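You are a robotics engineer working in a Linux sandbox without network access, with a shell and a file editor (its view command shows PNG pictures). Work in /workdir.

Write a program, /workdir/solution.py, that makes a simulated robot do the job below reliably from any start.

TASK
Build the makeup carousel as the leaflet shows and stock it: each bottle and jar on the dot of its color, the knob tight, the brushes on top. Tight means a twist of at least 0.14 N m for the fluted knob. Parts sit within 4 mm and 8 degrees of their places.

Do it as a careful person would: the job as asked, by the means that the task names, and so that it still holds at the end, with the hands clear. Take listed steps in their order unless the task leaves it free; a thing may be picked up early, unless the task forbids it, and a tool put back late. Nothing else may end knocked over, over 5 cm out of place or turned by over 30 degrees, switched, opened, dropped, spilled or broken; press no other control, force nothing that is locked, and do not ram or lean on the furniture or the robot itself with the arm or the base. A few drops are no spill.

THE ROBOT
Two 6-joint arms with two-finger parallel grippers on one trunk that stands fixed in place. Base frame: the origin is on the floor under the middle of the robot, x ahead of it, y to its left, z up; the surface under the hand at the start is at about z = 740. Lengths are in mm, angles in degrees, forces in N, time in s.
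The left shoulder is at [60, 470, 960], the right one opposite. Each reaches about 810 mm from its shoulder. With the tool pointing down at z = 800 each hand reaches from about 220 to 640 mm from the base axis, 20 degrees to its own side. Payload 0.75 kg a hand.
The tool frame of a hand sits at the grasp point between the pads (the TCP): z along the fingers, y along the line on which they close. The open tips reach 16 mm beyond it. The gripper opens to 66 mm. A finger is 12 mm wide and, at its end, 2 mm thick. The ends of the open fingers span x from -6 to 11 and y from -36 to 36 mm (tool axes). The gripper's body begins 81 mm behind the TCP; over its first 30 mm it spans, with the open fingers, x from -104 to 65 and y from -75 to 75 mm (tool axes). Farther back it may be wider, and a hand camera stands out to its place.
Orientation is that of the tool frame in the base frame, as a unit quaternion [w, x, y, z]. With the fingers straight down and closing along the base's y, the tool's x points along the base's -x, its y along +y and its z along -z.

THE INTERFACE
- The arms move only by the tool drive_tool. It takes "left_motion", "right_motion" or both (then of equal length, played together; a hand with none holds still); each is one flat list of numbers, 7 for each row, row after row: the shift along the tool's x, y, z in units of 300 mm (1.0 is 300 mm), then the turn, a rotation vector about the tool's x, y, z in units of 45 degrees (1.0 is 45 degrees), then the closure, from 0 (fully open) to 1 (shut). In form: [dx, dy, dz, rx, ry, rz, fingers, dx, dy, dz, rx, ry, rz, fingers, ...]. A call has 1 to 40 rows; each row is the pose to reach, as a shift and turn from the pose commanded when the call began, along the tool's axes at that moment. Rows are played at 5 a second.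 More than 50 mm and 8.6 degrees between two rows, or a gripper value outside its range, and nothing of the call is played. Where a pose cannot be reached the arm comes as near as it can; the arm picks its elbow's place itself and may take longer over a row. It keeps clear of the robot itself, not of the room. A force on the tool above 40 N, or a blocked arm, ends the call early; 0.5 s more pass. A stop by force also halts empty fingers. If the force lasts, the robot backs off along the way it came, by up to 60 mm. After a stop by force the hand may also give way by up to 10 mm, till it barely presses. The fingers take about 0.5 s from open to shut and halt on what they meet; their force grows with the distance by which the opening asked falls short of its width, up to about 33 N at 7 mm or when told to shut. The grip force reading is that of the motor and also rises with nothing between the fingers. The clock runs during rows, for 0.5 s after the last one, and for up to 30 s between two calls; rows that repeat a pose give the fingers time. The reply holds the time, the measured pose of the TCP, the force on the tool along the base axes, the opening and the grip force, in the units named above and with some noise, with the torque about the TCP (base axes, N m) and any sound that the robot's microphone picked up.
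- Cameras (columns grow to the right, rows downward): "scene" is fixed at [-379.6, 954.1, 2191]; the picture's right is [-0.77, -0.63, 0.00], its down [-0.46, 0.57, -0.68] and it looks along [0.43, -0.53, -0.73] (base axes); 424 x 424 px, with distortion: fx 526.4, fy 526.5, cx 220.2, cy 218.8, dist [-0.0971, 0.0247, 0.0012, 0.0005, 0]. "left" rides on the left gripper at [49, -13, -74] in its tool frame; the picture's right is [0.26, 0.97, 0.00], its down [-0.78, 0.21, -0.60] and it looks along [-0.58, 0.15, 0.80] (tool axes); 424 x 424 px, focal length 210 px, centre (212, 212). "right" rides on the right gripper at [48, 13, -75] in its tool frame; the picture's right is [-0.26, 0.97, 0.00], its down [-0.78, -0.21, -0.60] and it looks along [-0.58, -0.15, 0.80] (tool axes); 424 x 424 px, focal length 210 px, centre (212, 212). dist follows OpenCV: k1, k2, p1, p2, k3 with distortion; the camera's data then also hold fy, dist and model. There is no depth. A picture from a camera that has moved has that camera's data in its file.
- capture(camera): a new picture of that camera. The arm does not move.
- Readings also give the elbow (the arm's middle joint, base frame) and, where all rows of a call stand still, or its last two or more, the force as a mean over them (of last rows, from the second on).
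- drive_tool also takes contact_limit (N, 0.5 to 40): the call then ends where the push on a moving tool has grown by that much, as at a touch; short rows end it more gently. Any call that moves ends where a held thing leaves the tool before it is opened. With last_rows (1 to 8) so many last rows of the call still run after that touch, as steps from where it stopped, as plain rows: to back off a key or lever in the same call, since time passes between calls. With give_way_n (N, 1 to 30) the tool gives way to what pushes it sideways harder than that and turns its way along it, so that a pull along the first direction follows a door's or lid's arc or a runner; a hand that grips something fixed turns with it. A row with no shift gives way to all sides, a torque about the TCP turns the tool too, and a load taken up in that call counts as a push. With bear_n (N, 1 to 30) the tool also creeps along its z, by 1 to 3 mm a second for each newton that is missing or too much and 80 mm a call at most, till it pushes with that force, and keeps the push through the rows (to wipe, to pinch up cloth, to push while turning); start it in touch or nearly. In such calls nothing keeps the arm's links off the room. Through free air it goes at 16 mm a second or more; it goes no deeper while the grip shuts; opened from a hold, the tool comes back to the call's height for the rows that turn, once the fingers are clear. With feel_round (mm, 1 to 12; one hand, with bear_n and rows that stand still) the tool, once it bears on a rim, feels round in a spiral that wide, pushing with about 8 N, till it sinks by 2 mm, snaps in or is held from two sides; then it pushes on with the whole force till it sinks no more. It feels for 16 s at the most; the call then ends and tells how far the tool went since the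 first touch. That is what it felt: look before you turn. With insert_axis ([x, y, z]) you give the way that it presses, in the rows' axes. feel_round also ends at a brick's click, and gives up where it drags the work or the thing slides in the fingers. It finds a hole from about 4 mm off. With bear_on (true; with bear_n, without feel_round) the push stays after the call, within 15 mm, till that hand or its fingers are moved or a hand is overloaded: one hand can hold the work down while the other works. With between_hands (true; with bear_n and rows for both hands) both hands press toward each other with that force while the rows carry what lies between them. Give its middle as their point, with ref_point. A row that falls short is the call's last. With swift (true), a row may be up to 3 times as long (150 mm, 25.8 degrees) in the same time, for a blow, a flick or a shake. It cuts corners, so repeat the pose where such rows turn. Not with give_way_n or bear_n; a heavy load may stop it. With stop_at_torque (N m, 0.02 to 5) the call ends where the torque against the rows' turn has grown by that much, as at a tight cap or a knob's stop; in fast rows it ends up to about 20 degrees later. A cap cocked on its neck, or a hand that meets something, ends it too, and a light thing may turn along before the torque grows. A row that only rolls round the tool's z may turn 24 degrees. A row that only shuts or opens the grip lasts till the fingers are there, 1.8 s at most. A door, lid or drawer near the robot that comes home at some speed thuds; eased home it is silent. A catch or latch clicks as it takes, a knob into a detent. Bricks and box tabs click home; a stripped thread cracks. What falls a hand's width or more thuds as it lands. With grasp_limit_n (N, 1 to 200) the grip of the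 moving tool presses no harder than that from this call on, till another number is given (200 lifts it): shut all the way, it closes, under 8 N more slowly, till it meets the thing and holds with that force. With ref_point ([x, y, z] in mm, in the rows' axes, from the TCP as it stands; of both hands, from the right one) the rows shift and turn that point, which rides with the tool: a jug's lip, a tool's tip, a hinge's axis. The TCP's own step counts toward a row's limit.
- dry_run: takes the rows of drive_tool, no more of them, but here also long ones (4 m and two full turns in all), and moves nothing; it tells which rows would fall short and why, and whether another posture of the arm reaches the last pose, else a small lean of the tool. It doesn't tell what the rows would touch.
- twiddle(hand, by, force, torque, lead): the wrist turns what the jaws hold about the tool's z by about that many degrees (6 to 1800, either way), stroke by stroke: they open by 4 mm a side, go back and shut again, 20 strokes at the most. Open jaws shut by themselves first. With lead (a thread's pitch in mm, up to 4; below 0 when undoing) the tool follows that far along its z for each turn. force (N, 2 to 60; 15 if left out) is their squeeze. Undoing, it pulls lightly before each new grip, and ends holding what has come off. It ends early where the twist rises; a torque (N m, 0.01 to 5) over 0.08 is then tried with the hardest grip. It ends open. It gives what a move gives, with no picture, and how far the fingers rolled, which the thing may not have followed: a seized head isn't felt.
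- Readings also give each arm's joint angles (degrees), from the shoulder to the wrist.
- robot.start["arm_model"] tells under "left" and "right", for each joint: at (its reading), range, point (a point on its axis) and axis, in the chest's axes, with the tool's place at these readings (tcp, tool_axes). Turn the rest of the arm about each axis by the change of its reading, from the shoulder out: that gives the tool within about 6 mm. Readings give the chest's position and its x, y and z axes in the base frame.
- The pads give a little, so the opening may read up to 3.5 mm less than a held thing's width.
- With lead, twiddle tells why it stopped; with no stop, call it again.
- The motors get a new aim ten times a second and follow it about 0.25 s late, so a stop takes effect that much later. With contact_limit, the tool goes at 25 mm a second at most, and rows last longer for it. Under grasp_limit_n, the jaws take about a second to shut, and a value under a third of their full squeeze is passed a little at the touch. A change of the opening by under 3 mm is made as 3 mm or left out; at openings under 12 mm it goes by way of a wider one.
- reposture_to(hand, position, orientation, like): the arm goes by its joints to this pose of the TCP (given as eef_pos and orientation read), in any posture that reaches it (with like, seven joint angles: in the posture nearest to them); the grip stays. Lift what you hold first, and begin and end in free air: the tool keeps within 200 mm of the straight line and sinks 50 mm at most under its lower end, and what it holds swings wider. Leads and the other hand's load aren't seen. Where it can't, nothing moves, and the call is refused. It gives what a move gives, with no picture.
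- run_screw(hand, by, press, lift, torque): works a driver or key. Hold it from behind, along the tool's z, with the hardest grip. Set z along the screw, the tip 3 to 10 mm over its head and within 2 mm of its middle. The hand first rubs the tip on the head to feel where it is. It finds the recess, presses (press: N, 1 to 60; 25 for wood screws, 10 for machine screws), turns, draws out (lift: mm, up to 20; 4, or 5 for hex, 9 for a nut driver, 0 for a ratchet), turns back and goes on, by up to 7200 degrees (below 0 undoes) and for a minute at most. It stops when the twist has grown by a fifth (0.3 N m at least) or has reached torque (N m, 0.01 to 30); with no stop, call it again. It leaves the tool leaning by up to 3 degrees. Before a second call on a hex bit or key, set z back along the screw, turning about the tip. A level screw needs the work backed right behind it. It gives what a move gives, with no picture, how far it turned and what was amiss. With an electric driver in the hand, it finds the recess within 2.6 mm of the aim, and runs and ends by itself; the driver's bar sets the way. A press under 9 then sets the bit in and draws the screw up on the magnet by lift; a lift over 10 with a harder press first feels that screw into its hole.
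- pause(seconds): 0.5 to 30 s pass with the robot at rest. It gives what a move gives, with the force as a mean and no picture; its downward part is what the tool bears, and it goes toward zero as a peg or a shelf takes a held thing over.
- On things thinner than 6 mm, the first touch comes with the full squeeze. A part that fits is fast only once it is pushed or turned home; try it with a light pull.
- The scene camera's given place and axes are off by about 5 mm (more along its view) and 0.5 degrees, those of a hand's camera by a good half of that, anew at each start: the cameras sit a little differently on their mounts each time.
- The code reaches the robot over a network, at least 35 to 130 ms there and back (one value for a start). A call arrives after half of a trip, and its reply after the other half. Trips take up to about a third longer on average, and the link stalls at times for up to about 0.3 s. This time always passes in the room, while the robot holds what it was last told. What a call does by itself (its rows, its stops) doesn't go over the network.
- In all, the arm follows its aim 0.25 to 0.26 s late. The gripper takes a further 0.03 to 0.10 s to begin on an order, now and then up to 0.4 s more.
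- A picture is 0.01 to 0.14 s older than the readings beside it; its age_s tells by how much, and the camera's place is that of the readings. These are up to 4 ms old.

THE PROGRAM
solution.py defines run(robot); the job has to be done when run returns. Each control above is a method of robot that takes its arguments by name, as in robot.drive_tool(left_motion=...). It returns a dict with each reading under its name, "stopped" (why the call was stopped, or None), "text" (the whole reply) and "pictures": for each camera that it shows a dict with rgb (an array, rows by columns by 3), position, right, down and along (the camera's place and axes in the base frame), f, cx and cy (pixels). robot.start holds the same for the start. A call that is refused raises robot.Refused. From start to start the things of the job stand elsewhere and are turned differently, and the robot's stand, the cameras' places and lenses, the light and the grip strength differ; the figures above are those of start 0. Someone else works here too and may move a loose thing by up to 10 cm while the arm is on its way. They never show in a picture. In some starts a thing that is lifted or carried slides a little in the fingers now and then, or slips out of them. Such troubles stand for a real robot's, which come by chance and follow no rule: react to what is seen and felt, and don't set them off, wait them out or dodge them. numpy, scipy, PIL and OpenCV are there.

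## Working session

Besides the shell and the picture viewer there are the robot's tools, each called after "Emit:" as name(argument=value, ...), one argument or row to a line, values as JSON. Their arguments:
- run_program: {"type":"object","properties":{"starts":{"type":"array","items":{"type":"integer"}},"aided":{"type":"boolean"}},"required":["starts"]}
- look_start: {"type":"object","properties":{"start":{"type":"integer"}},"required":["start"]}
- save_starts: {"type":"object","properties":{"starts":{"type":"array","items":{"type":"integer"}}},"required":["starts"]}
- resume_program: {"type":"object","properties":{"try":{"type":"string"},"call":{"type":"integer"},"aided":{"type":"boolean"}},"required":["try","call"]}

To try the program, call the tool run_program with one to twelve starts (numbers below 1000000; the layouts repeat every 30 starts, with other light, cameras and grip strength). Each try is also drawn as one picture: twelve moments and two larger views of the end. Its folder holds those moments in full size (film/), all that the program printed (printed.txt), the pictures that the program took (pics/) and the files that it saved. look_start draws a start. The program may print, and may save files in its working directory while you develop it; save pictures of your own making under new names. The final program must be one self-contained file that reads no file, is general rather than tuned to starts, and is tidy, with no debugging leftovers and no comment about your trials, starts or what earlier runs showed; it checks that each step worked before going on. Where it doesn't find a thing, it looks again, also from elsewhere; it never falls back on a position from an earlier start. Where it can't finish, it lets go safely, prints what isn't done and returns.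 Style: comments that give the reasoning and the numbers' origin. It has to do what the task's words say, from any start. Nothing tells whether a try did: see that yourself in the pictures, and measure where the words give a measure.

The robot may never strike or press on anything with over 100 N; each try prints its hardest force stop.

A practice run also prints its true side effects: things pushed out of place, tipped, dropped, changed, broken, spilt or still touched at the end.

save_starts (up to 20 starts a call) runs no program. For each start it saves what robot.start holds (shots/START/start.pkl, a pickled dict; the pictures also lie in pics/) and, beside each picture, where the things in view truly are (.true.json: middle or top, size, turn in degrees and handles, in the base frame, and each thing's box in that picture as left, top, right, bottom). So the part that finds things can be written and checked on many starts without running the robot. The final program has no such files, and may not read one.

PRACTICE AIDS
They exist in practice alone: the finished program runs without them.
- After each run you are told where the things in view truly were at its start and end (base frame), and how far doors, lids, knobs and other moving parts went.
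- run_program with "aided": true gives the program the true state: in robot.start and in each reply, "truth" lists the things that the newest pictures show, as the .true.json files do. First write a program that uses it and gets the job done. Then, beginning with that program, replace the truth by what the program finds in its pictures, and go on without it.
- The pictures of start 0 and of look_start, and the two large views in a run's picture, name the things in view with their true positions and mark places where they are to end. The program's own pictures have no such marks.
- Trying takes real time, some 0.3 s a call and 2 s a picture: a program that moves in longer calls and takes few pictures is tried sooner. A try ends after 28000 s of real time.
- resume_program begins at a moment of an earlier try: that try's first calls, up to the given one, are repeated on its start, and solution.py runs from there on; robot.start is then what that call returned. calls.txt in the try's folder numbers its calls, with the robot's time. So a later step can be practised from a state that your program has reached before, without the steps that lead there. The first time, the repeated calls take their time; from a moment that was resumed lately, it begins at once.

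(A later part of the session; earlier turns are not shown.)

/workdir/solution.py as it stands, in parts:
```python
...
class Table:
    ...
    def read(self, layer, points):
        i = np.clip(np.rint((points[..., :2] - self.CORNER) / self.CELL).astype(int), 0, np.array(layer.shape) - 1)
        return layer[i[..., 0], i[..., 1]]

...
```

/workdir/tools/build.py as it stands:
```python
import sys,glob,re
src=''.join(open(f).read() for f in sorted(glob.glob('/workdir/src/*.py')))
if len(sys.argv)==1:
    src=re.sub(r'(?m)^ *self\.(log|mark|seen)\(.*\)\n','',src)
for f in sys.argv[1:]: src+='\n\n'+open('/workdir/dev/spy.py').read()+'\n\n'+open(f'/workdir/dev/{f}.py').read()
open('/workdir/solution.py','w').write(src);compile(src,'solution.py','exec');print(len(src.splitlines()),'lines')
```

```bash
cd /workdir; grep -v "lowered\|slid?\|spot \|rocked\|twist\|held" runs/062_start3/log.txt | cut -c1-170 | tail -75; grep twist runs/062_start3/log.txt | tail -5
```

```text
48 TRUTH [([581.0, -317.0, 794.0], 0), ([329.0, -99.0, 821.0], 0), ([552.0, -364.0, 794.0], 0), ([537.0, -388.0, 794.0], 0)] MODEL [ 536. -387.  794.] 0
60 grip 2.9 [-0.54 -0.68  0.12  0.16  0.04 -0.24]
67 post [ 1.46 -1.27 -0.22] 0.91 0.36
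74 lie [ 1.01  0.12 94.47  0.35  0.16 -0.63] 0.3 [0.8, 2.8, 3.4]
88 lie [ 0.65 -0.47 -0.32 -0.06 -0.54 -0.06] 0.3 [4.9, 7.6, 3.5]
91 after [-0.03 -0.08  0.29  0.    0.03 -0.05] 0.9 0.25
91 MARK divider2 236 9 131
91 plan divider right 1.0 10
92 TRUTH [([581.0, -317.0, 794.0], 0), ([329.0, -99.0, 821.0], 0), ([552.0, -364.0, 794.0], 0), ([375.0, 15.0, 821.0], 0)] MODEL [ 580. -317.  794.] 0
104 grip 2.9 [ 0.31 -0.1   1.02  0.03  0.17  0.12]
104 TEST drop [ 415. -490.]
109 SAY Try 1 with the divider: the divider slipped out of the fingers.
110 MARK trouble1 262 10 131
118 lean False [array([-0.,  0.,  0.,  0.,  0., -0.]), array([0., 0., 0., 0., 0., 0.])]
127 TRUTH [([453.0, -511.0, 742.0], 90), ([329.0, -99.0, 821.0], 0), ([552.0, -364.0, 794.0], 0), ([375.0, 15.0, 821.0], 0)] MODEL [ 453. -511.  742.] 90
136 grip 60.8 [ 1.67  0.76  2.14 -0.02  0.06  0.12]
136 meet 9.0 115 120.29093319199461
141 offered [ 2.12 -0.41  4.86  0.13  1.83  1.49] 0.77 0.45
144 offered [-4.26 -0.5   1.43  0.66  2.38 -0.35] 0.83 0.41
147 grip 2.9 [ 0.33  0.13 -0.82 -0.69 -0.63 -0.41]
150 TRUTH [([297.0, 24.0, 1057.0], 120), ([329.0, -99.0, 821.0], 0), ([552.0, -364.0, 794.0], 0), ([375.0, 15.0, 821.0], 0)] MODEL [ 300.   26. 1054.] 116
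150 meet 2.6 10 55.00000000000001
157 offered [-1.4  -0.82 -0.14  0.85 -0.86  0.84] 0.97 0.43
160 offered [ 2.64 -0.57 -3.98 -0.18 -1.96 -0.16] 0.89 0.49
163 grip 2.9 [-0.61 -0.63 -0.73 -0.24 -0.8  -0.32]
166 TRUTH [([311.0, -46.0, 1020.0], 60), ([329.0, -99.0, 821.0], 0), ([552.0, -364.0, 794.0], 0), ([375.0, 15.0, 821.0], 0)] MODEL [ 309.  -47. 1021.] 57
177 post [ 1.52 -2.25 -0.24] 0.79 0.34
182 lie [ 1.97  0.54 95.51  0.59 -0.06 -0.18] 0.4 [15.9, 15.6, 2.2]
198 lie [ 0.77  0.82 -0.43  0.97 -0.37  0.41] 0.4 [7.8, 7.9, 1.3]
201 after [ 0.29  0.17 -0.85  0.15  0.54  1.16] 0.88 0.25
201 MARK divider3 466 22 144
201 plan divider right 0.4 10
202 TRUTH [([409.0, -64.0, 821.0], 0), ([329.0, -98.0, 821.0], 0), ([552.0, -364.0, 794.0], 0), ([375.0, 15.0, 821.0], 0)] MODEL [ 550. -364.  794.] 0
215 grip 2.9 [-0.1  -1.17 -0.51  0.48 -0.22  0.18]
215 TEST drop [ 370. -400.]
222 SAY Try 1 with the divider: the divider slipped out of the fingers.
223 MARK trouble2 492 23 144
232 lean False [array([ 0., -0.,  0.,  0.,  0., -0.])]
242 TRUTH [([409.0, -64.0, 821.0], 0), ([329.0, -98.0, 821.0], 0), ([329.0, -375.0, 742.0], 90), ([375.0, 15.0, 821.0], 0)] MODEL [ 328. -375.  742.] 90
253 grip 57.8 [-1.29  3.18  2.23  0.05 -0.37 -0.84]
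253 meet 3.4 10 41.44448793245021
259 offered [-0.95  2.82 -0.15  0.08  0.5   0.42] 0.98 0.43
262 offered [-0.84  0.55  0.99  0.26  0.02  0.07] 0.96 0.43
266 grip 2.9 [-0.71  0.36 -0.16 -0.32  0.34  0.29]
269 TRUTH [([409.0, -64.0, 821.0], 0), ([329.0, -98.0, 821.0], 0), ([346.0, -3.0, 1002.0], 41), ([375.0, 15.0, 821.0], 0)] MODEL [ 342.   -2. 1001.] 41
276 post [-1.55  1.93 -1.3 ] 0.8 0.33
283 lie [ 1.27  0.73 94.02  0.63 -0.06  0.09] 0.4 [6.9, -14.6, 0.3]
300 lie [ 1.24  1.36 -0.85  0.68 -2.56 -0.2 ] 0.4 [-1.9, 4.3, -0.1]
303 after [-0.18 -0.05 -0.53 -0.19 -0.69  2.31] 0.96 0.23
303 MARK divider4 699 38 144
303 plan deck right 0.0 0
316 grip 30.1 [-0.94  0.51 -0.08 -0.19 -0.23 -0.08]
325 lie [-0.27 -1.13  0.52 -0.15 -0.47  0.12] 0.5 [-0.7, 0.2, 7.7]
327 lie [-0.13 -1.02  0.73 -0.64 -0.74  0.03] 0.3 [0.4, 0.3, 2.8]
330 after [-0.55 -0.49  0.68 -0.01 -0.17  0.11] 0.96 0.55
330 MARK deck1 737 41 144
333 plan knob right 0.1 0
342 grip 28.4 [-0.07 -0.01 -0.45  0.04  0.02  0.26]
353 lie [-0.21  0.1  -0.23 -0.25  0.16  0.17] 0.3 [-2.9, -3.9, 4.5]
355 lie [-0.23  0.09 -0.31 -0.25  0.12  0.16] 0.3 [-6.4, -8.6, -3.5]
358 after [ 0.03 -0.34  0.29 -0.34 -0.25  0.02] 0.95 0.44
358 MARK knob1 789 42 144
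370 brace 2.9 30.0
381 friction 0.053
383 knob 5.9 0.93 1.0
398 knob 5.5 0.94 0.7
413 knob 4.6 0.95 0.6
427 knob 3.6 0.94 0.6
442 knob 2.5 0.97 0.4
477 knob 1.5 0.98 0.4
509 knob 1.0 0.97 0.5
541 knob -0.5 0.98 0.4
555 knob -0.5 0.98 0.4
561 MARK tight1 1799 45 144
564 SAY Not done: the brush is not in its place; the brush is not in its place; the brush is not in its place; the brush is not in its place
545 twist -114 0.09
546 twist -110 0.13
547 twist -106 0.17
548 twist -102 0.24
549 twist -98 0.24
```

```bash
cd /workdir; python3 tools/build.py; awk 'length>120' solution.py; grep -n "self\.log\|self\.mark\|self\.seen\|open(" solution.py; python3 -m pyflakes solution.py 2>&1 | head; python3 - <<'E'
import ast,builtins,symtable,re
src=open('/workdir/solution.py').read();g={};exec(compile(src,'s','exec'),g)
def walk(t):
    for s in t.get_symbols():
        if s.is_global() and s.is_referenced() and s.get_name() not in g and not hasattr(builtins,s.get_name()): print('undefined',s.get_name(),t.get_name())
    for c in t.get_children(): walk(c)
walk(symtable.symtable(src,'s','exec'))
T=ast.parse(src);defs={n.name for n in ast.walk(T) if isinstance(n,ast.FunctionDef)}
for d in sorted(defs|{k for k in g if k.isupper()}):
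    if len(re.findall(r'\b%s\b'%d,src))<2: print('unused',d)
attrs={n.attr for n in ast.walk(T) if isinstance(n,ast.Attribute) and isinstance(n.value,ast.Name) and n.value.id=='self' and isinstance(n.ctx,ast.Load)}
stored={n.attr for n in ast.walk(T) if isinstance(n,ast.Attribute) and isinstance(n.ctx,ast.Store)}
print(attrs-stored-defs)
E
cp solution.py v/final_063.py; rm -rf v/src_063; cp -r src v/src_063; df -h /workdir | tail -1; du -sh runs
```

```text
2867 lines
132:        self.marks = np.zeros((0, 9))   # point, tangent (the inner side on its left), cue
139:        self.marks = np.vstack([self.marks, np.hstack(columns)])
190:        both.marks = np.vstack([self.marks, other.marks + np.r_[UP * height, np.zeros(6)]])
200:        marks, below = [self.marks.copy(), ridges], None
202:        marks[0][(self.marks[:, 2] > eye[2]) & (self.marks[:, 5] == 0), 3:6] *= -1
python3.13: No module named pyflakes
undefined i top
undefined shift top
undefined lean top
undefined x top
undefined y top
undefined way top
undefined p top
undefined at top
undefined yaw top
undefined kinds top
undefined middle top
undefined height top
undefined kind top
{'_replace', 'host', 'CORNER', 'entry', 'chamfer', 'CELL'}
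/dev/vda        252G   24G   58G  30% /
21G	runs
```

Emit:
run_program(
  starts=[160,161,162,163,164,165,166,167,168,169],
  aided=false,
)

```text
start 160: the program ran to its end; ended at 1774 s after 1002 calls; force stops 0; side effects: none; picture: runs/063_start160/film.png
truly, at the start (base frame, mm): carousel foot middle [517.0, 90.0, 766.0], turned -175.0 degrees; glide ring middle [363.0, -23.0, 746.0], turned 119.0 degrees; big turntable middle [456.0, 349.0, 759.0], turned 97.0 degrees; nail lacquer middle [273.0, 182.0, 777.0], turned -114.0 degrees; nail lacquer middle [369.0, -101.0, 777.0], turned 18.0 degrees; balm jar middle [253.0, 58.0, 760.0], turned -140.0 degrees; balm jar middle [410.0, -286.0, 760.0], turned -32.0 degrees; foundation bottle middle [437.0, -187.0, 781.0], turned 179.0 degrees; foundation bottle middle [261.0, -216.0, 781.0], turned -110.0 degrees; perfume bottle middle [363.0, -196.0, 779.0], turned -145.0 degrees; grooved column middle [351.0, 175.0, 801.0], turned -35.0 degrees; divider middle [512.0, -291.0, 794.0], turned 33.0 degrees; divider middle [527.0, -314.0, 794.0], turned -147.0 degrees; divider middle [542.0, -338.0, 794.0], turned 33.0 degrees; divider middle [557.0, -361.0, 794.0], turned -147.0 degrees; top deck middle [620.0, -131.0, 750.0], turned 174.0 degrees
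truly, at the end (base frame, mm): big turntable middle [349.0, -24.0, 785.0], turned -19.0 degrees; nail lacquer middle [359.0, -104.0, 808.0], turned 139.0 degrees; foundation bottle middle [339.0, 57.0, 812.0], turned 161.0 degrees; foundation bottle middle [294.0, 35.0, 812.0], turned 161.0 degrees; perfume bottle middle [280.0, -58.0, 810.0], turned 161.0 degrees; divider middle [407.0, -44.0, 821.0], turned -19.0 degrees; divider middle [329.0, -81.0, 821.0], turned -109.0 degrees; divider middle [369.0, 34.0, 821.0], turned 71.0 degrees; divider middle [293.0, -3.0, 821.0], turned 162.0 degrees; top deck middle [349.0, -23.0, 883.0], turned 157.0 degrees; kabuki brush middle [304.0, -41.0, 914.0], turned 138.0 degrees; kabuki brush middle [331.0, 23.0, 914.0], turned -59.0 degrees; kabuki brush middle [367.0, -68.0, 914.0], turned 15.0 degrees; kabuki brush middle [395.0, -5.0, 914.0], turned 136.0 degrees; fluted knob middle [349.0, -24.0, 897.0], turned -18.0 degrees; divider holder middle [535.0, -326.0, 750.0], turned 33.0 degrees
The carousel is built and stocked.

start 161: the program ran to its end; ended at 1674 s after 947 calls; force stops 0; side effects: none; picture: runs/063_start161/film.png
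truly, at the start (base frame, mm): carousel foot middle [465.0, 92.0, 766.0], turned 1.0 degrees; glide ring middle [325.0, 12.0, 746.0], turned -89.0 degrees; big turntable middle [447.0, 437.0, 759.0], turned -2.0 degrees; nail lacquer middle [383.0, -132.0, 777.0], turned -101.0 degrees; nail lacquer middle [296.0, -333.0, 777.0], turned 22.0 degrees; balm jar middle [394.0, 235.0, 760.0], turned 18.0 degrees; balm jar middle [399.0, -200.0, 760.0], turned -50.0 degrees; foundation bottle middle [290.0, -225.0, 781.0], turned 56.0 degrees; foundation bottle middle [312.0, 201.0, 781.0], turned 48.0 degrees; perfume bottle middle [424.0, -344.0, 779.0], turned -175.0 degrees; grooved column middle [326.0, 277.0, 801.0], turned -81.0 degrees; divider middle [556.0, -231.0, 794.0], turned -21.0 degrees; divider middle [546.0, -258.0, 794.0], turned 159.0 degrees; divider middle [536.0, -284.0, 794.0], turned -21.0 degrees; divider middle [526.0, -310.0, 794.0], turned 159.0 degrees; top deck middle [523.0, -101.0, 750.0], turned -81.0 degrees
truly, at the end (base frame, mm): big turntable middle [305.0, 6.0, 785.0], turned 66.0 degrees; balm jar middle [302.0, 87.0, 791.0], turned 83.0 degrees; balm jar middle [254.0, 69.0, 791.0], turned -43.0 degrees; foundation bottle middle [225.0, 2.0, 812.0], turned 66.0 degrees; foundation bottle middle [242.0, -45.0, 812.0], turned -27.0 degrees; grooved column middle [305.0, 6.0, 832.0], turned 154.0 degrees; divider middle [330.0, 62.0, 821.0], turned 66.0 degrees; divider middle [280.0, -50.0, 821.0], turned -114.0 degrees; divider middle [249.0, 32.0, 821.0], turned 156.0 degrees; top deck middle [306.0, 6.0, 883.0], turned -118.0 degrees; kabuki brush middle [259.0, -8.0, 914.0], turned -173.0 degrees; kabuki brush middle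 [292.0, 53.0, 914.0], turned 34.0 degrees; kabuki brush middle [320.0, -41.0, 914.0], turned -92.0 degrees; kabuki brush middle [353.0, 20.0, 914.0], turned -16.0 degrees; fluted knob middle [305.0, 6.0, 897.0], turned 102.0 degrees
The carousel is built and stocked.

start 162: the program ran to its end; ended at 1747 s after 976 calls; force stops 0; side effects: none; picture: runs/063_start162/film.png
truly, at the start (base frame, mm): carousel foot middle [418.0, 81.0, 766.0], turned -77.0 degrees; glide ring middle [241.0, -57.0, 746.0], turned 91.0 degrees; big turntable middle [473.0, 314.0, 759.0], turned -91.0 degrees; nail lacquer middle [335.0, -270.0, 777.0], turned -92.0 degrees; nail lacquer middle [379.0, -110.0, 777.0], turned 126.0 degrees; balm jar middle [340.0, -200.0, 760.0], turned -35.0 degrees; balm jar middle [344.0, -403.0, 760.0], turned -79.0 degrees; foundation bottle middle [460.0, -389.0, 781.0], turned 40.0 degrees; foundation bottle middle [463.0, -65.0, 781.0], turned -151.0 degrees; perfume bottle middle [406.0, -487.0, 779.0], turned -91.0 degrees; grooved column middle [272.0, 49.0, 801.0], turned -74.0 degrees; divider middle [578.0, -319.0, 794.0], turned 28.0 degrees; divider middle [591.0, -344.0, 794.0], turned -152.0 degrees; divider middle [604.0, -368.0, 794.0], turned 28.0 degrees; divider middle [617.0, -393.0, 794.0], turned -152.0 degrees; top deck middle [603.0, -155.0, 750.0], turned 166.0 degrees
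truly, at the end (base frame, mm): big turntable middle [324.0, -16.0, 785.0], turned 64.0 degrees; balm jar middle [323.0, 66.0, 791.0], turned 71.0 degrees; balm jar middle [275.0, 48.0, 791.0], turned -95.0 degrees; foundation bottle middle [243.0, -17.0, 812.0], turned 61.0 degrees; foundation bottle middle [260.0, -65.0, 812.0], turned -115.0 degrees; perfume bottle middle [352.0, -89.0, 810.0], turned -114.0 degrees; divider middle [380.0, -43.0, 821.0], turned -25.0 degrees; divider middle [298.0, -72.0, 821.0], turned -115.0 degrees; divider middle [351.0, 39.0, 821.0], turned 65.0 degrees; divider middle [269.0, 12.0, 821.0], turned 154.0 degrees; top deck middle [324.0, -15.0, 883.0], turned -117.0 degrees; kabuki brush middle [279.0, -30.0, 914.0], turned 138.0 degrees; kabuki brush middle [340.0, -61.0, 914.0], turned 0.0 degrees; kabuki brush middle [371.0, 0.0, 914.0], turned 102.0 degrees; kabuki brush middle [310.0, 31.0, 914.0], turned -68.0 degrees; fluted knob middle [324.0, -16.0, 897.0], turned 175.0 degrees
Try 1 with the glide ring: the glide ring is not where it was.
The carousel is built and stocked.

start 163: the program ran to its end; ended at 1775 s after 1009 calls; force stops 0; side effects: none; picture: runs/063_start163/film.png
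truly, at the start (base frame, mm): carousel foot middle [449.0, 133.0, 766.0], turned -83.0 degrees; glide ring middle [334.0, -60.0, 746.0], turned 169.0 degrees; big turntable middle [446.0, 420.0, 759.0], turned -70.0 degrees; nail lacquer middle [250.0, 78.0, 777.0], turned -159.0 degrees; nail lacquer middle [270.0, -253.0, 777.0], turned -65.0 degrees; balm jar middle [633.0, 98.0, 760.0], turned -68.0 degrees; balm jar middle [379.0, -140.0, 760.0], turned -100.0 degrees; foundation bottle middle [398.0, -311.0, 781.0], turned -172.0 degrees; foundation bottle middle [309.0, 65.0, 781.0], turned 124.0 degrees; perfume bottle middle [401.0, -205.0, 779.0], turned -60.0 degrees; grooved column middle [254.0, 271.0, 801.0], turned -81.0 degrees; divider middle [572.0, -234.0, 794.0], turned -18.0 degrees; divider middle [564.0, -261.0, 794.0], turned 162.0 degrees; divider middle [555.0, -288.0, 794.0], turned -18.0 degrees; divider middle [546.0, -314.0, 794.0], turned 162.0 degrees; top deck middle [537.0, -80.0, 750.0], turned -33.0 degrees
truly, at the end (base frame, mm): big turntable middle [336.0, -48.0, 785.0], turned 160.0 degrees; nail lacquer middle [327.0, 33.0, 808.0], turned 87.0 degrees; nail lacquer middle [280.0, 12.0, 808.0], turned -167.0 degrees; balm jar middle [255.0, -58.0, 791.0], turned -132.0 degrees; balm jar middle [277.0, -104.0, 791.0], turned -92.0 degrees; foundation bottle middle [345.0, -129.0, 812.0], turned -20.0 degrees; foundation bottle middle [392.0, -107.0, 812.0], turned 160.0 degrees; grooved column middle [336.0, -48.0, 832.0], turned -112.0 degrees; divider middle [356.0, 8.0, 821.0], turned 71.0 degrees; divider middle [314.0, -105.0, 821.0], turned -110.0 degrees; divider middle [278.0, -27.0, 821.0], turned 160.0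 degrees; top deck middle [336.0, -48.0, 883.0], turned -23.0 degrees; kabuki brush middle [318.0, -3.0, 914.0], turned -43.0 degrees; kabuki brush middle [382.0, -31.0, 914.0], turned 116.0 degrees; kabuki brush middle [354.0, -94.0, 914.0], turned -30.0 degrees; kabuki brush middle [291.0, -66.0, 914.0], turned 165.0 degrees
The carousel is built and stocked.

start 164: the program ran to its end; ended at 1810 s after 1083 calls; force stops 0; side effects: none; picture: runs/063_start164/film.png
truly, at the start (base frame, mm): carousel foot middle [499.0, 75.0, 766.0], turned -90.0 degrees; glide ring middle [326.0, -133.0, 746.0], turned -25.0 degrees; big turntable middle [463.0, 308.0, 759.0], turned 180.0 degrees; nail lacquer middle [291.0, -57.0, 777.0], turned -76.0 degrees; nail lacquer middle [561.0, -400.0, 777.0], turned 132.0 degrees; balm jar middle [642.0, 75.0, 760.0], turned 108.0 degrees; balm jar middle [405.0, -262.0, 760.0], turned 99.0 degrees; foundation bottle middle [331.0, -380.0, 781.0], turned 163.0 degrees; foundation bottle middle [308.0, 44.0, 781.0], turned 161.0 degrees; perfume bottle middle [313.0, -281.0, 779.0], turned 172.0 degrees; grooved column middle [417.0, 485.0, 801.0], turned -7.0 degrees; divider middle [545.0, -253.0, 794.0], turned 1.0 degrees; divider middle [545.0, -281.0, 794.0], turned -179.0 degrees; divider middle [546.0, -309.0, 794.0], turned 1.0 degrees; divider middle [546.0, -337.0, 794.0], turned -179.0 degrees; top deck middle [584.0, -115.0, 750.0], turned 145.0 degrees
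truly, at the end (base frame, mm): big turntable middle [336.0, -34.0, 785.0], turned -110.0 degrees; nail lacquer middle [257.0, -44.0, 808.0], turned -128.0 degrees; nail lacquer middle [278.0, -90.0, 808.0], turned 21.0 degrees; balm jar middle [347.0, -115.0, 791.0], turned 118.0 degrees; balm jar middle [392.0, -92.0, 791.0], turned 179.0 degrees; foundation bottle middle [418.0, -23.0, 812.0], turned -109.0 degrees; perfume bottle middle [302.0, 36.0, 810.0], turned -108.0 degrees; divider middle [357.0, 24.0, 821.0], turned 71.0 degrees; divider middle [316.0, -91.0, 821.0], turned -109.0 degrees; divider middle [395.0, -54.0, 821.0], turned -19.0 degrees; divider middle [280.0, -14.0, 821.0], turned 161.0 degrees; top deck middle [336.0, -34.0, 883.0], turned 157.0 degrees; kabuki brush middle [381.0, -15.0, 914.0], turned 79.0 degrees; kabuki brush middle [318.0, 12.0, 914.0], turned -150.0 degrees; kabuki brush middle [292.0, -52.0, 914.0], turned -68.0 degrees; kabuki brush middle [355.0, -78.0, 914.0], turned -61.0 degrees
The divider was put in its place, but cannot be made out there.
The carousel is built and stocked.

start 165: the program ran to its end; ended at 1690 s after 981 calls; force stops 0; side effects: none; picture: runs/063_start165/film.png
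truly, at the start (base frame, mm): carousel foot middle [498.0, 78.0, 766.0], turned -93.0 degrees; glide ring middle [565.0, -169.0, 746.0], turned 25.0 degrees; big turntable middle [448.0, 323.0, 759.0], turned -72.0 degrees; nail lacquer middle [290.0, -178.0, 777.0], turned -43.0 degrees; nail lacquer middle [415.0, -428.0, 777.0], turned -47.0 degrees; balm jar middle [415.0, -494.0, 760.0], turned -20.0 degrees; balm jar middle [330.0, -331.0, 760.0], turned 26.0 degrees; foundation bottle middle [328.0, -402.0, 781.0], turned 44.0 degrees; foundation bottle middle [395.0, -350.0, 781.0], turned 36.0 degrees; perfume bottle middle [316.0, 90.0, 779.0], turned 156.0 degrees; grooved column middle [275.0, 164.0, 801.0], turned -67.0 degrees; divider middle [608.0, -299.0, 794.0], turned -18.0 degrees; divider middle [600.0, -326.0, 794.0], turned 162.0 degrees; divider middle [591.0, -352.0, 794.0], turned -18.0 degrees; divider middle [583.0, -379.0, 794.0], turned 162.0 degrees; top deck middle [431.0, -159.0, 750.0], turned 96.0 degrees
truly, at the end (base frame, mm): big turntable middle [308.0, 7.0, 785.0], turned -23.0 degrees; nail lacquer middle [314.0, -74.0, 808.0], turned -45.0 degrees; nail lacquer middle [361.0, -55.0, 808.0], turned -67.0 degrees; balm jar middle [370.0, 60.0, 791.0], turned 144.0 degrees; foundation bottle middle [304.0, 88.0, 812.0], turned 158.0 degrees; foundation bottle middle [257.0, 69.0, 812.0], turned -22.0 degrees; perfume bottle middle [237.0, -23.0, 810.0], turned 155.0 degrees; divider middle [332.0, 62.0, 821.0], turned 67.0 degrees; divider middle [252.0, 32.0, 821.0], turned 157.0 degrees; divider middle [284.0, -50.0, 821.0], turned -113.0 degrees; top deck middle [308.0, 8.0, 883.0], turned -112.0 degrees; kabuki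 brush middle [354.0, 27.0, 914.0], turned 91.0 degrees; kabuki brush middle [264.0, -11.0, 914.0], turned -82.0 degrees; kabuki brush middle [290.0, 53.0, 914.0], turned -133.0 degrees; kabuki brush middle [327.0, -37.0, 914.0], turned 122.0 degrees; fluted knob middle [308.0, 7.0, 897.0], turned 54.0 degrees
The carousel is built and stocked.

start 166: the program ran to its end; ended at 1833 s after 1049 calls; force stops 0; side effects: none; picture: runs/063_start166/film.png
truly, at the start (base frame, mm): carousel foot middle [495.0, 176.0, 766.0], turned -86.0 degrees; glide ring middle [385.0, -61.0, 746.0], turned -95.0 degrees; big turntable middle [450.0, 412.0, 759.0], turned -163.0 degrees; nail lacquer middle [386.0, -238.0, 777.0], turned 141.0 degrees; nail lacquer middle [381.0, -171.0, 777.0], turned -21.0 degrees; balm jar middle [327.0, 123.0, 760.0], turned -56.0 degrees; balm jar middle [463.0, -68.0, 760.0], turned 125.0 degrees; foundation bottle middle [263.0, 102.0, 781.0], turned 62.0 degrees; foundation bottle middle [446.0, -155.0, 781.0], turned 104.0 degrees; perfume bottle middle [385.0, -366.0, 779.0], turned -44.0 degrees; grooved column middle [353.0, 202.0, 801.0], turned 179.0 degrees; divider middle [534.0, -252.0, 794.0], turned -34.0 degrees; divider middle [519.0, -275.0, 794.0], turned 146.0 degrees; divider middle [503.0, -298.0, 794.0], turned -34.0 degrees; divider middle [488.0, -321.0, 794.0], turned 146.0 degrees; top deck middle [629.0, -20.0, 750.0], turned -130.0 degrees
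truly, at the end (base frame, mm): big turntable middle [363.0, -14.0, 785.0], turned 69.0 degrees; nail lacquer middle [444.0, -6.0, 808.0], turned 80.0 degrees; nail lacquer middle [423.0, 41.0, 808.0], turned -86.0 degrees; balm jar middle [354.0, 66.0, 791.0], turned -29.0 degrees; balm jar middle [308.0, 45.0, 791.0], turned 179.0 degrees; foundation bottle middle [282.0, -24.0, 812.0], turned 70.0 degrees; foundation bottle middle [304.0, -70.0, 812.0], turned 160.0 degrees; perfume bottle middle [397.0, -84.0, 810.0], turned -110.0 degrees; divider middle [341.0, -72.0, 821.0], turned -110.0 degrees; divider middle [385.0, 42.0, 821.0], turned 70.0 degrees; divider middle [306.0, 8.0, 821.0], turned 160.0 degrees; top deck middle [363.0, -15.0, 883.0], turned 155.0 degrees; kabuki brush middle [347.0, 31.0, 914.0], turned 83.0 degrees; kabuki brush middle [318.0, -32.0, 914.0], turned 109.0 degrees; kabuki brush middle [409.0, 2.0, 914.0], turned -69.0 degrees; kabuki brush middle [381.0, -60.0, 914.0], turned -75.0 degrees
Try 1 with the glide ring: the glide ring is not where it was.
The carousel is built and stocked.

start 167: the program ran to its end; ended at 2210 s after 1227 calls; force stops 0; side effects: none; picture: runs/063_start167/film.png
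truly, at the start (base frame, mm): carousel foot middle [396.0, 140.0, 766.0], turned -90.0 degrees; glide ring middle [218.0, 62.0, 746.0], turned -37.0 degrees; big turntable middle [404.0, 535.0, 759.0], turned -92.0 degrees; nail lacquer middle [290.0, -18.0, 777.0], turned -6.0 degrees; nail lacquer middle [463.0, -379.0, 777.0], turned -112.0 degrees; balm jar middle [226.0, -202.0, 760.0], turned 91.0 degrees; balm jar middle [203.0, -333.0, 760.0], turned -45.0 degrees; foundation bottle middle [260.0, -106.0, 781.0], turned -138.0 degrees; foundation bottle middle [297.0, 253.0, 781.0], turned 155.0 degrees; perfume bottle middle [364.0, -366.0, 779.0], turned -112.0 degrees; grooved column middle [205.0, 214.0, 801.0], turned 87.0 degrees; divider middle [448.0, -201.0, 794.0], turned 4.0 degrees; divider middle [450.0, -229.0, 794.0], turned -176.0 degrees; divider middle [452.0, -257.0, 794.0], turned 4.0 degrees; divider middle [454.0, -285.0, 794.0], turned -176.0 degrees; top deck middle [483.0, -57.0, 750.0], turned 131.0 degrees
truly, at the end (base frame, mm): big turntable middle [331.0, -23.0, 785.0], turned -115.0 degrees; nail lacquer middle [250.0, -24.0, 808.0], turned -136.0 degrees; nail lacquer middle [268.0, -72.0, 808.0], turned 179.0 degrees; balm jar middle [333.0, -104.0, 791.0], turned -11.0 degrees; balm jar middle [381.0, -87.0, 791.0], turned 110.0 degrees; foundation bottle middle [395.0, 28.0, 812.0], turned 65.0 degrees; perfume bottle middle [304.0, 50.0, 810.0], turned -115.0 degrees; divider middle [305.0, -78.0, 821.0], turned -115.0 degrees; divider middle [357.0, 33.0, 821.0], turned 65.0 degrees; divider middle [276.0, 3.0, 821.0], turned 155.0 degrees; top deck middle [331.0, -22.0, 883.0], turned -117.0 degrees; kabuki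 brush middle [315.0, 24.0, 914.0], turned 135.0 degrees; kabuki brush middle [377.0, -7.0, 914.0], turned -139.0 degrees; kabuki brush middle [346.0, -69.0, 914.0], turned -45.0 degrees; kabuki brush middle [284.0, -38.0, 914.0], turned -179.0 degrees; fluted knob middle [331.0, -22.0, 897.0], turned -87.0 degrees
Try 1 with the yellow jar: the yellow jar is not where it was.
Try 1 with the tan foundation: the tan foundation slipped out of the fingers.
Try 2 with the tan foundation: the tan foundation slipped out of the fingers.
Try 1 with the divider: the divider slipped out of the fingers.
Try 2 with the divider: the divider is not where it was.
Try 3 with the divider: the divider slipped out of the fingers.
Try 4 with the divider: the fingers missed the divider.
Try 5 with the divider: the fingers missed the divider.
Try 6 with the divider: the divider slipped out of the fingers.
Try 7 with the divider: the divider slipped out of the fingers.
The carousel is built and stocked.

start 168: the program ran to its end; ended at 1721 s after 992 calls; force stops 0; side effects: none; picture: runs/063_start168/film.png
truly, at the start (base frame, mm): carousel foot middle [491.0, 51.0, 766.0], turned -93.0 degrees; glide ring middle [422.0, -166.0, 746.0], turned 29.0 degrees; big turntable middle [475.0, 293.0, 759.0], turned -159.0 degrees; nail lacquer middle [566.0, -441.0, 777.0], turned 13.0 degrees; nail lacquer middle [625.0, -389.0, 777.0], turned -2.0 degrees; balm jar middle [478.0, -83.0, 760.0], turned 156.0 degrees; balm jar middle [311.0, 2.0, 760.0], turned 153.0 degrees; foundation bottle middle [394.0, -269.0, 781.0], turned 35.0 degrees; foundation bottle middle [306.0, -259.0, 781.0], turned 132.0 degrees; perfume bottle middle [612.0, -306.0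, 779.0], turned -158.0 degrees; grooved column middle [267.0, 158.0, 801.0], turned 174.0 degrees; divider middle [491.0, -303.0, 794.0], turned 0.0 degrees; divider middle [491.0, -331.0, 794.0], turned -180.0 degrees; divider middle [491.0, -359.0, 794.0], turned 0.0 degrees; divider middle [491.0, -387.0, 794.0], turned -180.0 degrees; top deck middle [622.0, -162.0, 750.0], turned 52.0 degrees
truly, at the end (base frame, mm): big turntable middle [341.0, -16.0, 785.0], turned -110.0 degrees; nail lacquer middle [261.0, -25.0, 808.0], turned -59.0 degrees; nail lacquer middle [283.0, -71.0, 808.0], turned -68.0 degrees; balm jar middle [351.0, -96.0, 791.0], turned -123.0 degrees; foundation bottle middle [401.0, 40.0, 812.0], turned -110.0 degrees; perfume bottle middle [307.0, 54.0, 810.0], turned -110.0 degrees; divider middle [363.0, 42.0, 821.0], turned 70.0 degrees; divider middle [320.0, -74.0, 821.0], turned -110.0 degrees; divider middle [285.0, 5.0, 821.0], turned 160.0 degrees; top deck middle [341.0, -16.0, 883.0], turned 159.0 degrees; kabuki brush middle [386.0, 4.0, 914.0], turned 110.0 degrees; kabuki brush middle [297.0, -36.0, 914.0], turned -65.0 degrees; kabuki brush middle [362.0, -61.0, 914.0], turned -59.0 degrees; kabuki brush middle [321.0, 29.0, 914.0], turned 98.0 degrees; fluted knob middle [341.0, -16.0, 897.0], turned -176.0 degrees; divider holder middle [491.0, -345.0, 750.0], turned 0.0 degrees
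Try 1 with the brush: the brush does not lie in the fingers as it should.
The carousel is built and stocked.

start 169: the program ran to its end; ended at 2048 s after 1109 calls; force stops 0; side effects: none; picture: runs/063_start169/film.png
truly, at the start (base frame, mm): carousel foot middle [538.0, 103.0, 766.0], turned -65.0 degrees; glide ring middle [318.0, -80.0, 746.0], turned -74.0 degrees; big turntable middle [516.0, 376.0, 759.0], turned -75.0 degrees; nail lacquer middle [335.0, -413.0, 777.0], turned 112.0 degrees; nail lacquer middle [397.0, -163.0, 777.0], turned -99.0 degrees; balm jar middle [359.0, 61.0, 760.0], turned 71.0 degrees; balm jar middle [302.0, -177.0, 760.0], turned -115.0 degrees; foundation bottle middle [355.0, -296.0, 781.0], turned -9.0 degrees; foundation bottle middle [383.0, 171.0, 781.0], turned 133.0 degrees; perfume bottle middle [499.0, -341.0, 779.0], turned -10.0 degrees; grooved column middle [311.0, 304.0, 801.0], turned 18.0 degrees; divider middle [634.0, -278.0, 794.0], turned -19.0 degrees; divider middle [625.0, -304.0, 794.0], turned 161.0 degrees; divider middle [616.0, -331.0, 794.0], turned -19.0 degrees; divider middle [607.0, -357.0, 794.0], turned 161.0 degrees; top deck middle [605.0, -116.0, 750.0], turned 86.0 degrees
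truly, at the end (base frame, mm): big turntable middle [325.0, -9.0, 785.0], turned 65.0 degrees; nail lacquer middle [406.0, -7.0, 808.0], turned 61.0 degrees; nail lacquer middle [389.0, 42.0, 808.0], turned -141.0 degrees; balm jar middle [323.0, 73.0, 791.0], turned 123.0 degrees; balm jar middle [274.0, 55.0, 791.0], turned -149.0 degrees; foundation bottle middle [244.0, -11.0, 812.0], turned -25.0 degrees; foundation bottle middle [261.0, -59.0, 812.0], turned 63.0 degrees; divider middle [350.0, 46.0, 821.0], turned 65.0 degrees; divider middle [299.0, -64.0, 821.0], turned -115.0 degrees; divider middle [269.0, 18.0, 821.0], turned 155.0 degrees; top deck middle [325.0, -8.0, 883.0], turned 63.0 degrees; kabuki brush middle [370.0, 7.0, 914.0], turned -43.0 degrees; kabuki brush middle [279.0, -23.0, 914.0], turned 61.0 degrees; kabuki brush middle [309.0, 39.0, 914.0], turned 23.0 degrees; kabuki brush middle [340.0, -54.0, 914.0], turned 37.0 degrees; fluted knob middle [325.0, -8.0, 897.0], turned 91.0 degrees
Try 1 with the knob: the knob slipped out of the fingers.
Try 2 with the knob: the knob is not where it was.
Try 1 with the brown foundation: the brown foundation slipped out of the fingers.
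Try 1 with the divider: the divider slipped out of the fingers.
Try 1 with the knob: the knob slipped out of the fingers.
The carousel is built and stocked.
```

```bash
cd /workdir; cat v/end.py; cat v/col.py; python3 v/end.py 063 160 161 162 163 164 165 166 167 168 169; ls runs/063_start160 runs/063_start160/film
```

```text
import sys,glob,json,numpy as np,cv2
run=sys.argv[1];starts=sys.argv[2:]
tiles=[]
for s in starts:
    d=f'/workdir/runs/{run}_start{s}'
    f=sorted(glob.glob(d+'/film/11_*.png'))[0];a=cv2.imread(f)[:,120:520]
    p=sorted(glob.glob(d+'/pics/*.png'),key=lambda f:int(f.split('/')[-1].split('_')[0]))
    p=[x for x in p if 'scene' not in x]
    b=cv2.resize(cv2.imread(p[-1]),(400,400))
    cv2.putText(a,s,(5,25),0,.8,(0,0,255),2)
    tiles.append(np.vstack([a,b]))
cv2.imwrite('/workdir/v/a.png',np.hstack(tiles[:5]));cv2.imwrite('/workdir/v/b.png',np.hstack(tiles[5:]))
import sys,glob,json,numpy as np,cv2
C={130:(341,-35),131:(306,5),132:(319,-11),133:(344,-44),134:(341,-32),135:(307,5),136:(363,-15),137:(327,-21),138:(340,-12),139:(317,-14)}
def rect(f,c,z,n=330,R=150):
    j=json.load(open(f[:-3]+'json'));im=cv2.imread(f)
    v,u=np.mgrid[:n,:n];P=np.dstack([c[0]+R-2*R*v/n,c[1]+R-2*R*u/n,np.full((n,n),z)])-j['position']
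    d=P@j['along'];U=j['cx']+j['f']*(P@j['right'])/d;V=j['cy']+j['f']*(P@j['down'])/d
    o=cv2.remap(im,U.astype('f4'),V.astype('f4'),cv2.INTER_CUBIC)
    return (255*(o/255)**.75).astype('u1')
rows=[]
for s,c in C.items():
    fs=sorted((f for f in glob.glob(f'/workdir/runs/051_start{s}/pics/*.png') if 'scene' not in f),key=lambda f:int(f.split('/')[-1].split('_')[0]))
    N=[int(f.split('/')[-1].split('_')[0]) for f in fs];S=[f.split('_')[-1][0] for f in fs]
    J=[json.load(open(f[:-3]+'json')) for f in fs];D=[np.linalg.norm(np.subtract(j['position'],(*c,766))) for j in J]
    g=next(i for i in range(20,len(fs)) if ''.join(S[i:i+4])=='llrr' and all(205<d<290 for d in D[i:i+4]) and all(N[k+1]-N[k]>1 for k in range(i,i+3)))
    p=next(i for i in range(g+20,len(fs)) if S[i]!=S[i+1] and N[i+1]-N[i]==1)
    near=[i for i in range(g,p) if np.hypot(*(np.array(J[i]['position'][:2])-c))<130]
    print(s,N[g],N[p],[N[i] for i in near[-8:]])
    t=[rect(fs[g+3],c,772),rect(fs[near[-1]],c,790),rect(fs[near[-5]],c,790),rect(fs[p],c,790)]
    cv2.putText(t[0],str(s),(5,25),0,.8,(0,0,255),2)
    rows.append(np.vstack(t))
cv2.imwrite('/workdir/v/a.png',np.hstack(rows[:5]));cv2.imwrite('/workdir/v/b.png',np.hstack(rows[5:]))
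runs/063_start160:
calls.txt
film
film.png
pics
printed.txt
solution.py

runs/063_start160/film:
00_0s.png
01_39s.png
02_99s.png
03_188s.png
04_295s.png
05_407s.png
06_626s.png
07_866s.png
08_1067s.png
09_1250s.png
10_1540s.png
11_1774s.png
```

View /workdir/v/a.png

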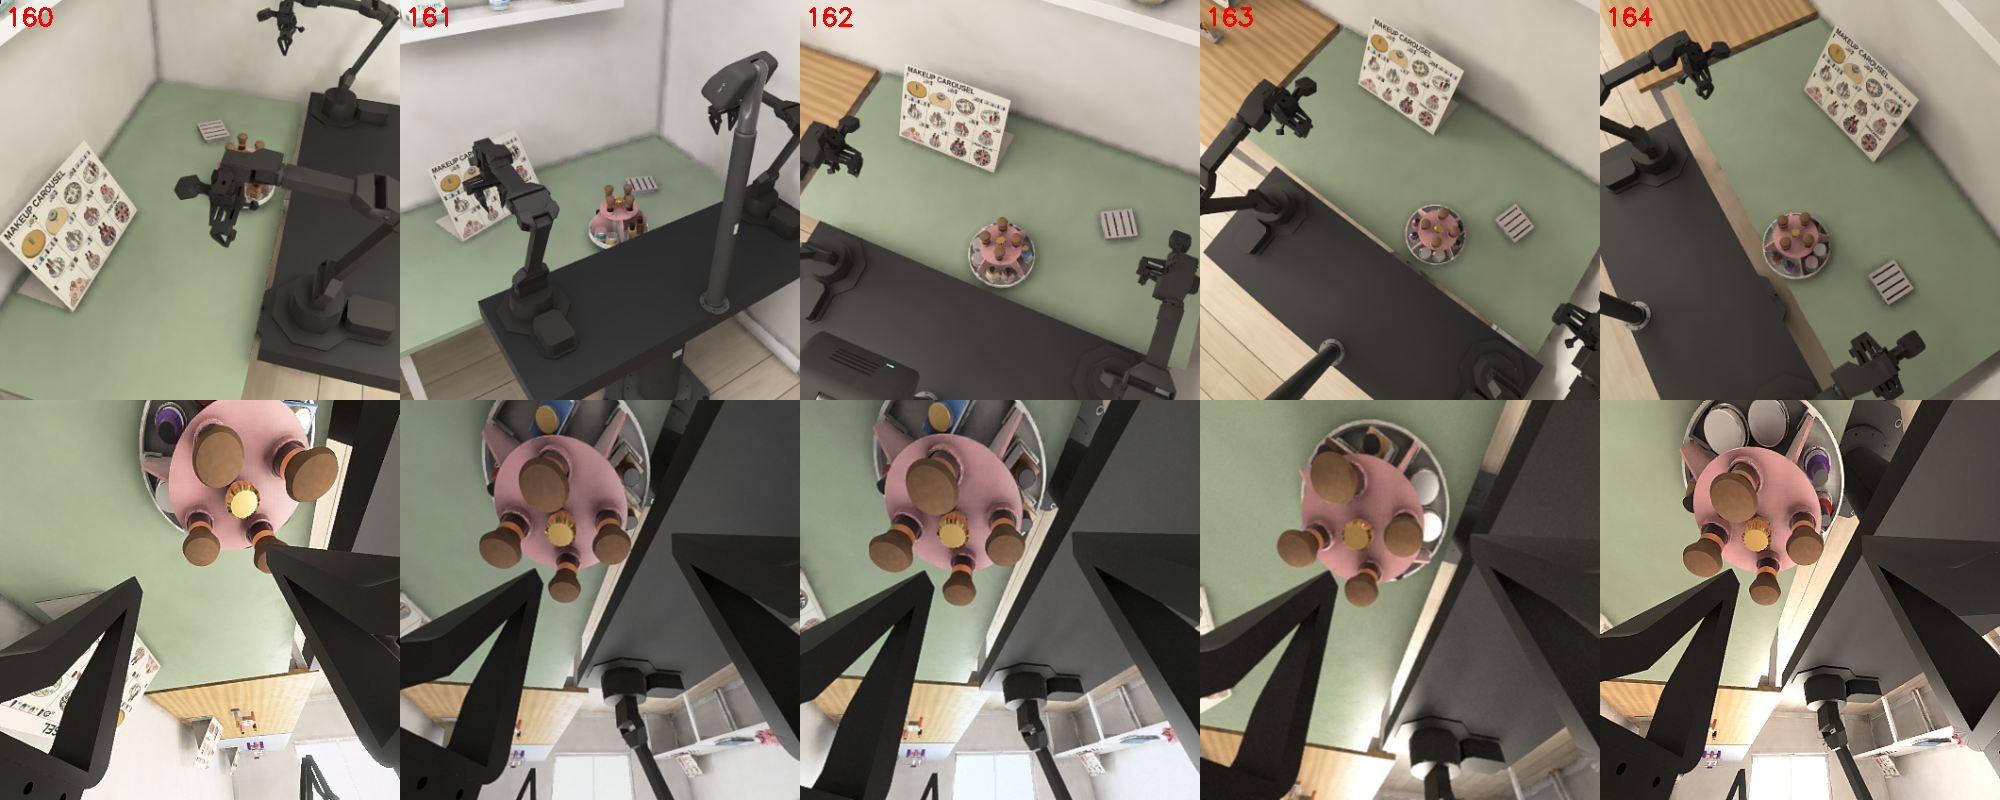

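View /workdir/v/b.png

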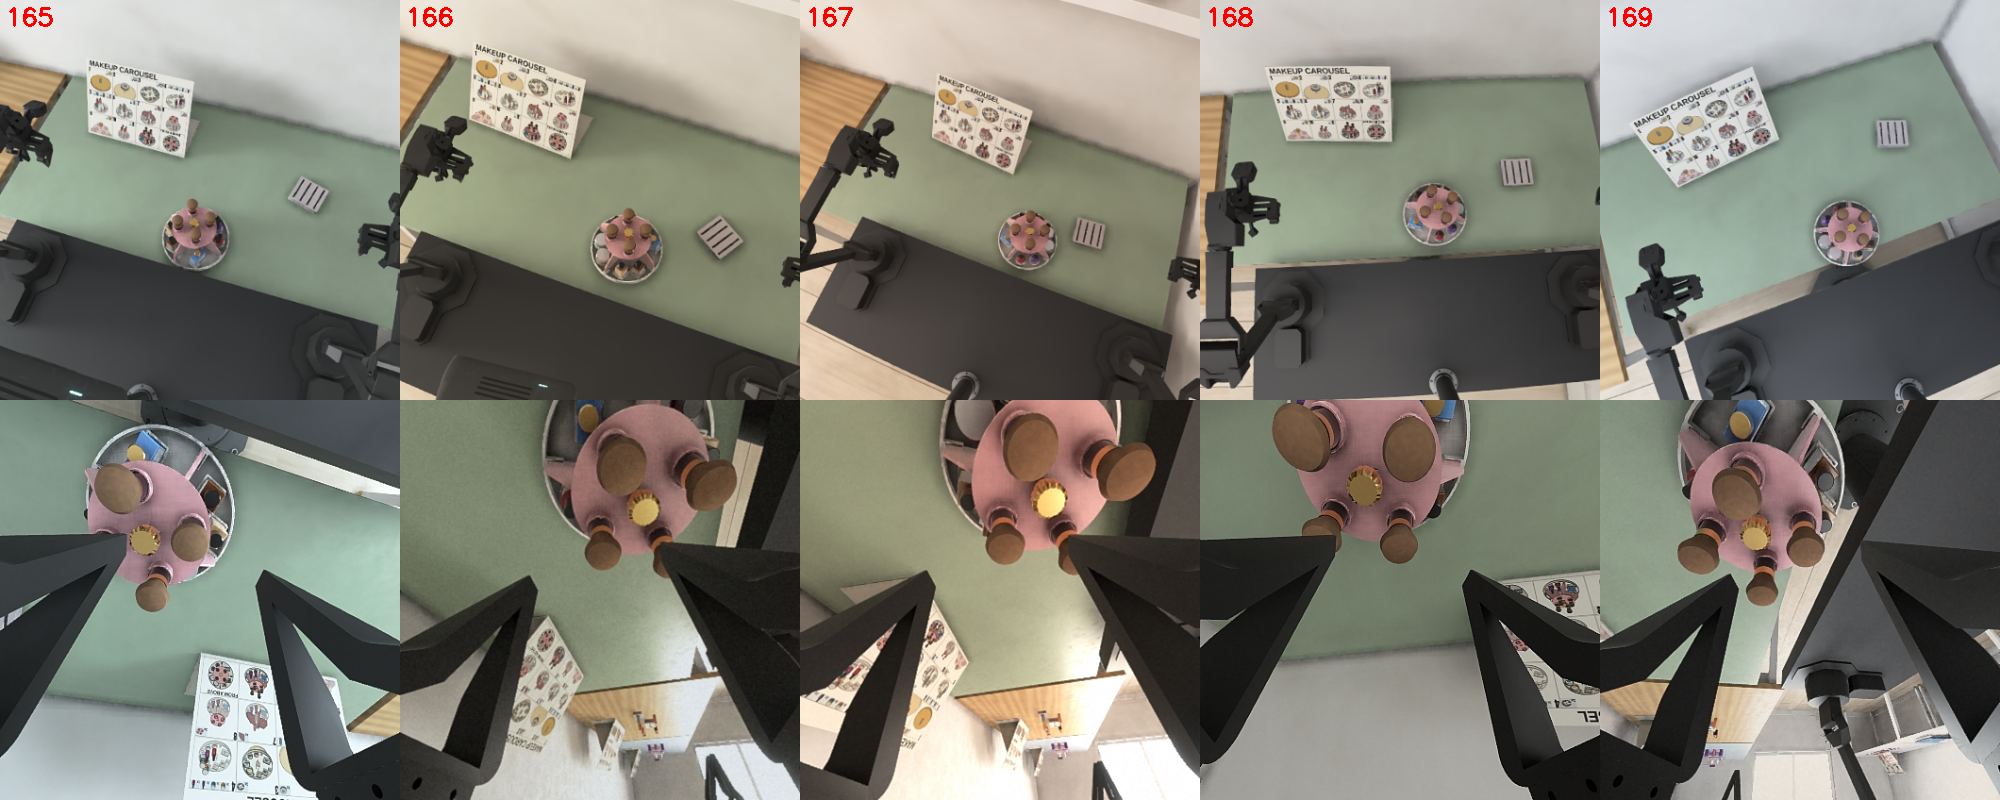

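```bash
cd /workdir; sed -i 's/^C=.*/C={160:(349,-24),161:(305,6),162:(324,-16),163:(336,-48),164:(336,-34),165:(308,7),166:(363,-14),167:(331,-23),168:(341,-16),169:(325,-9)}/; s/051_start/063_start/' v/col.py; python3 v/col.py
```

```text
160 261 521 [466, 469, 472, 479, 489, 493, 498, 501]
161 231 480 [423, 427, 430, 433, 446, 453, 458, 461]
162 240 497 [386, 419, 421, 459, 465, 467, 472, 475]
163 237 538 [485, 488, 492, 504, 508, 510, 515, 519]
164 237 522 [470, 473, 476, 491, 494, 496, 501, 504]
165 206 467 [409, 414, 417, 420, 437, 440, 445, 448]
166 280 532 [479, 481, 483, 486, 501, 505, 510, 513]
167 233 755 [674, 697, 699, 702, 721, 723, 737, 743]
168 203 469 [413, 418, 421, 424, 439, 442, 447, 450]
169 293 560 [505, 509, 512, 515, 527, 533, 538, 542]
```

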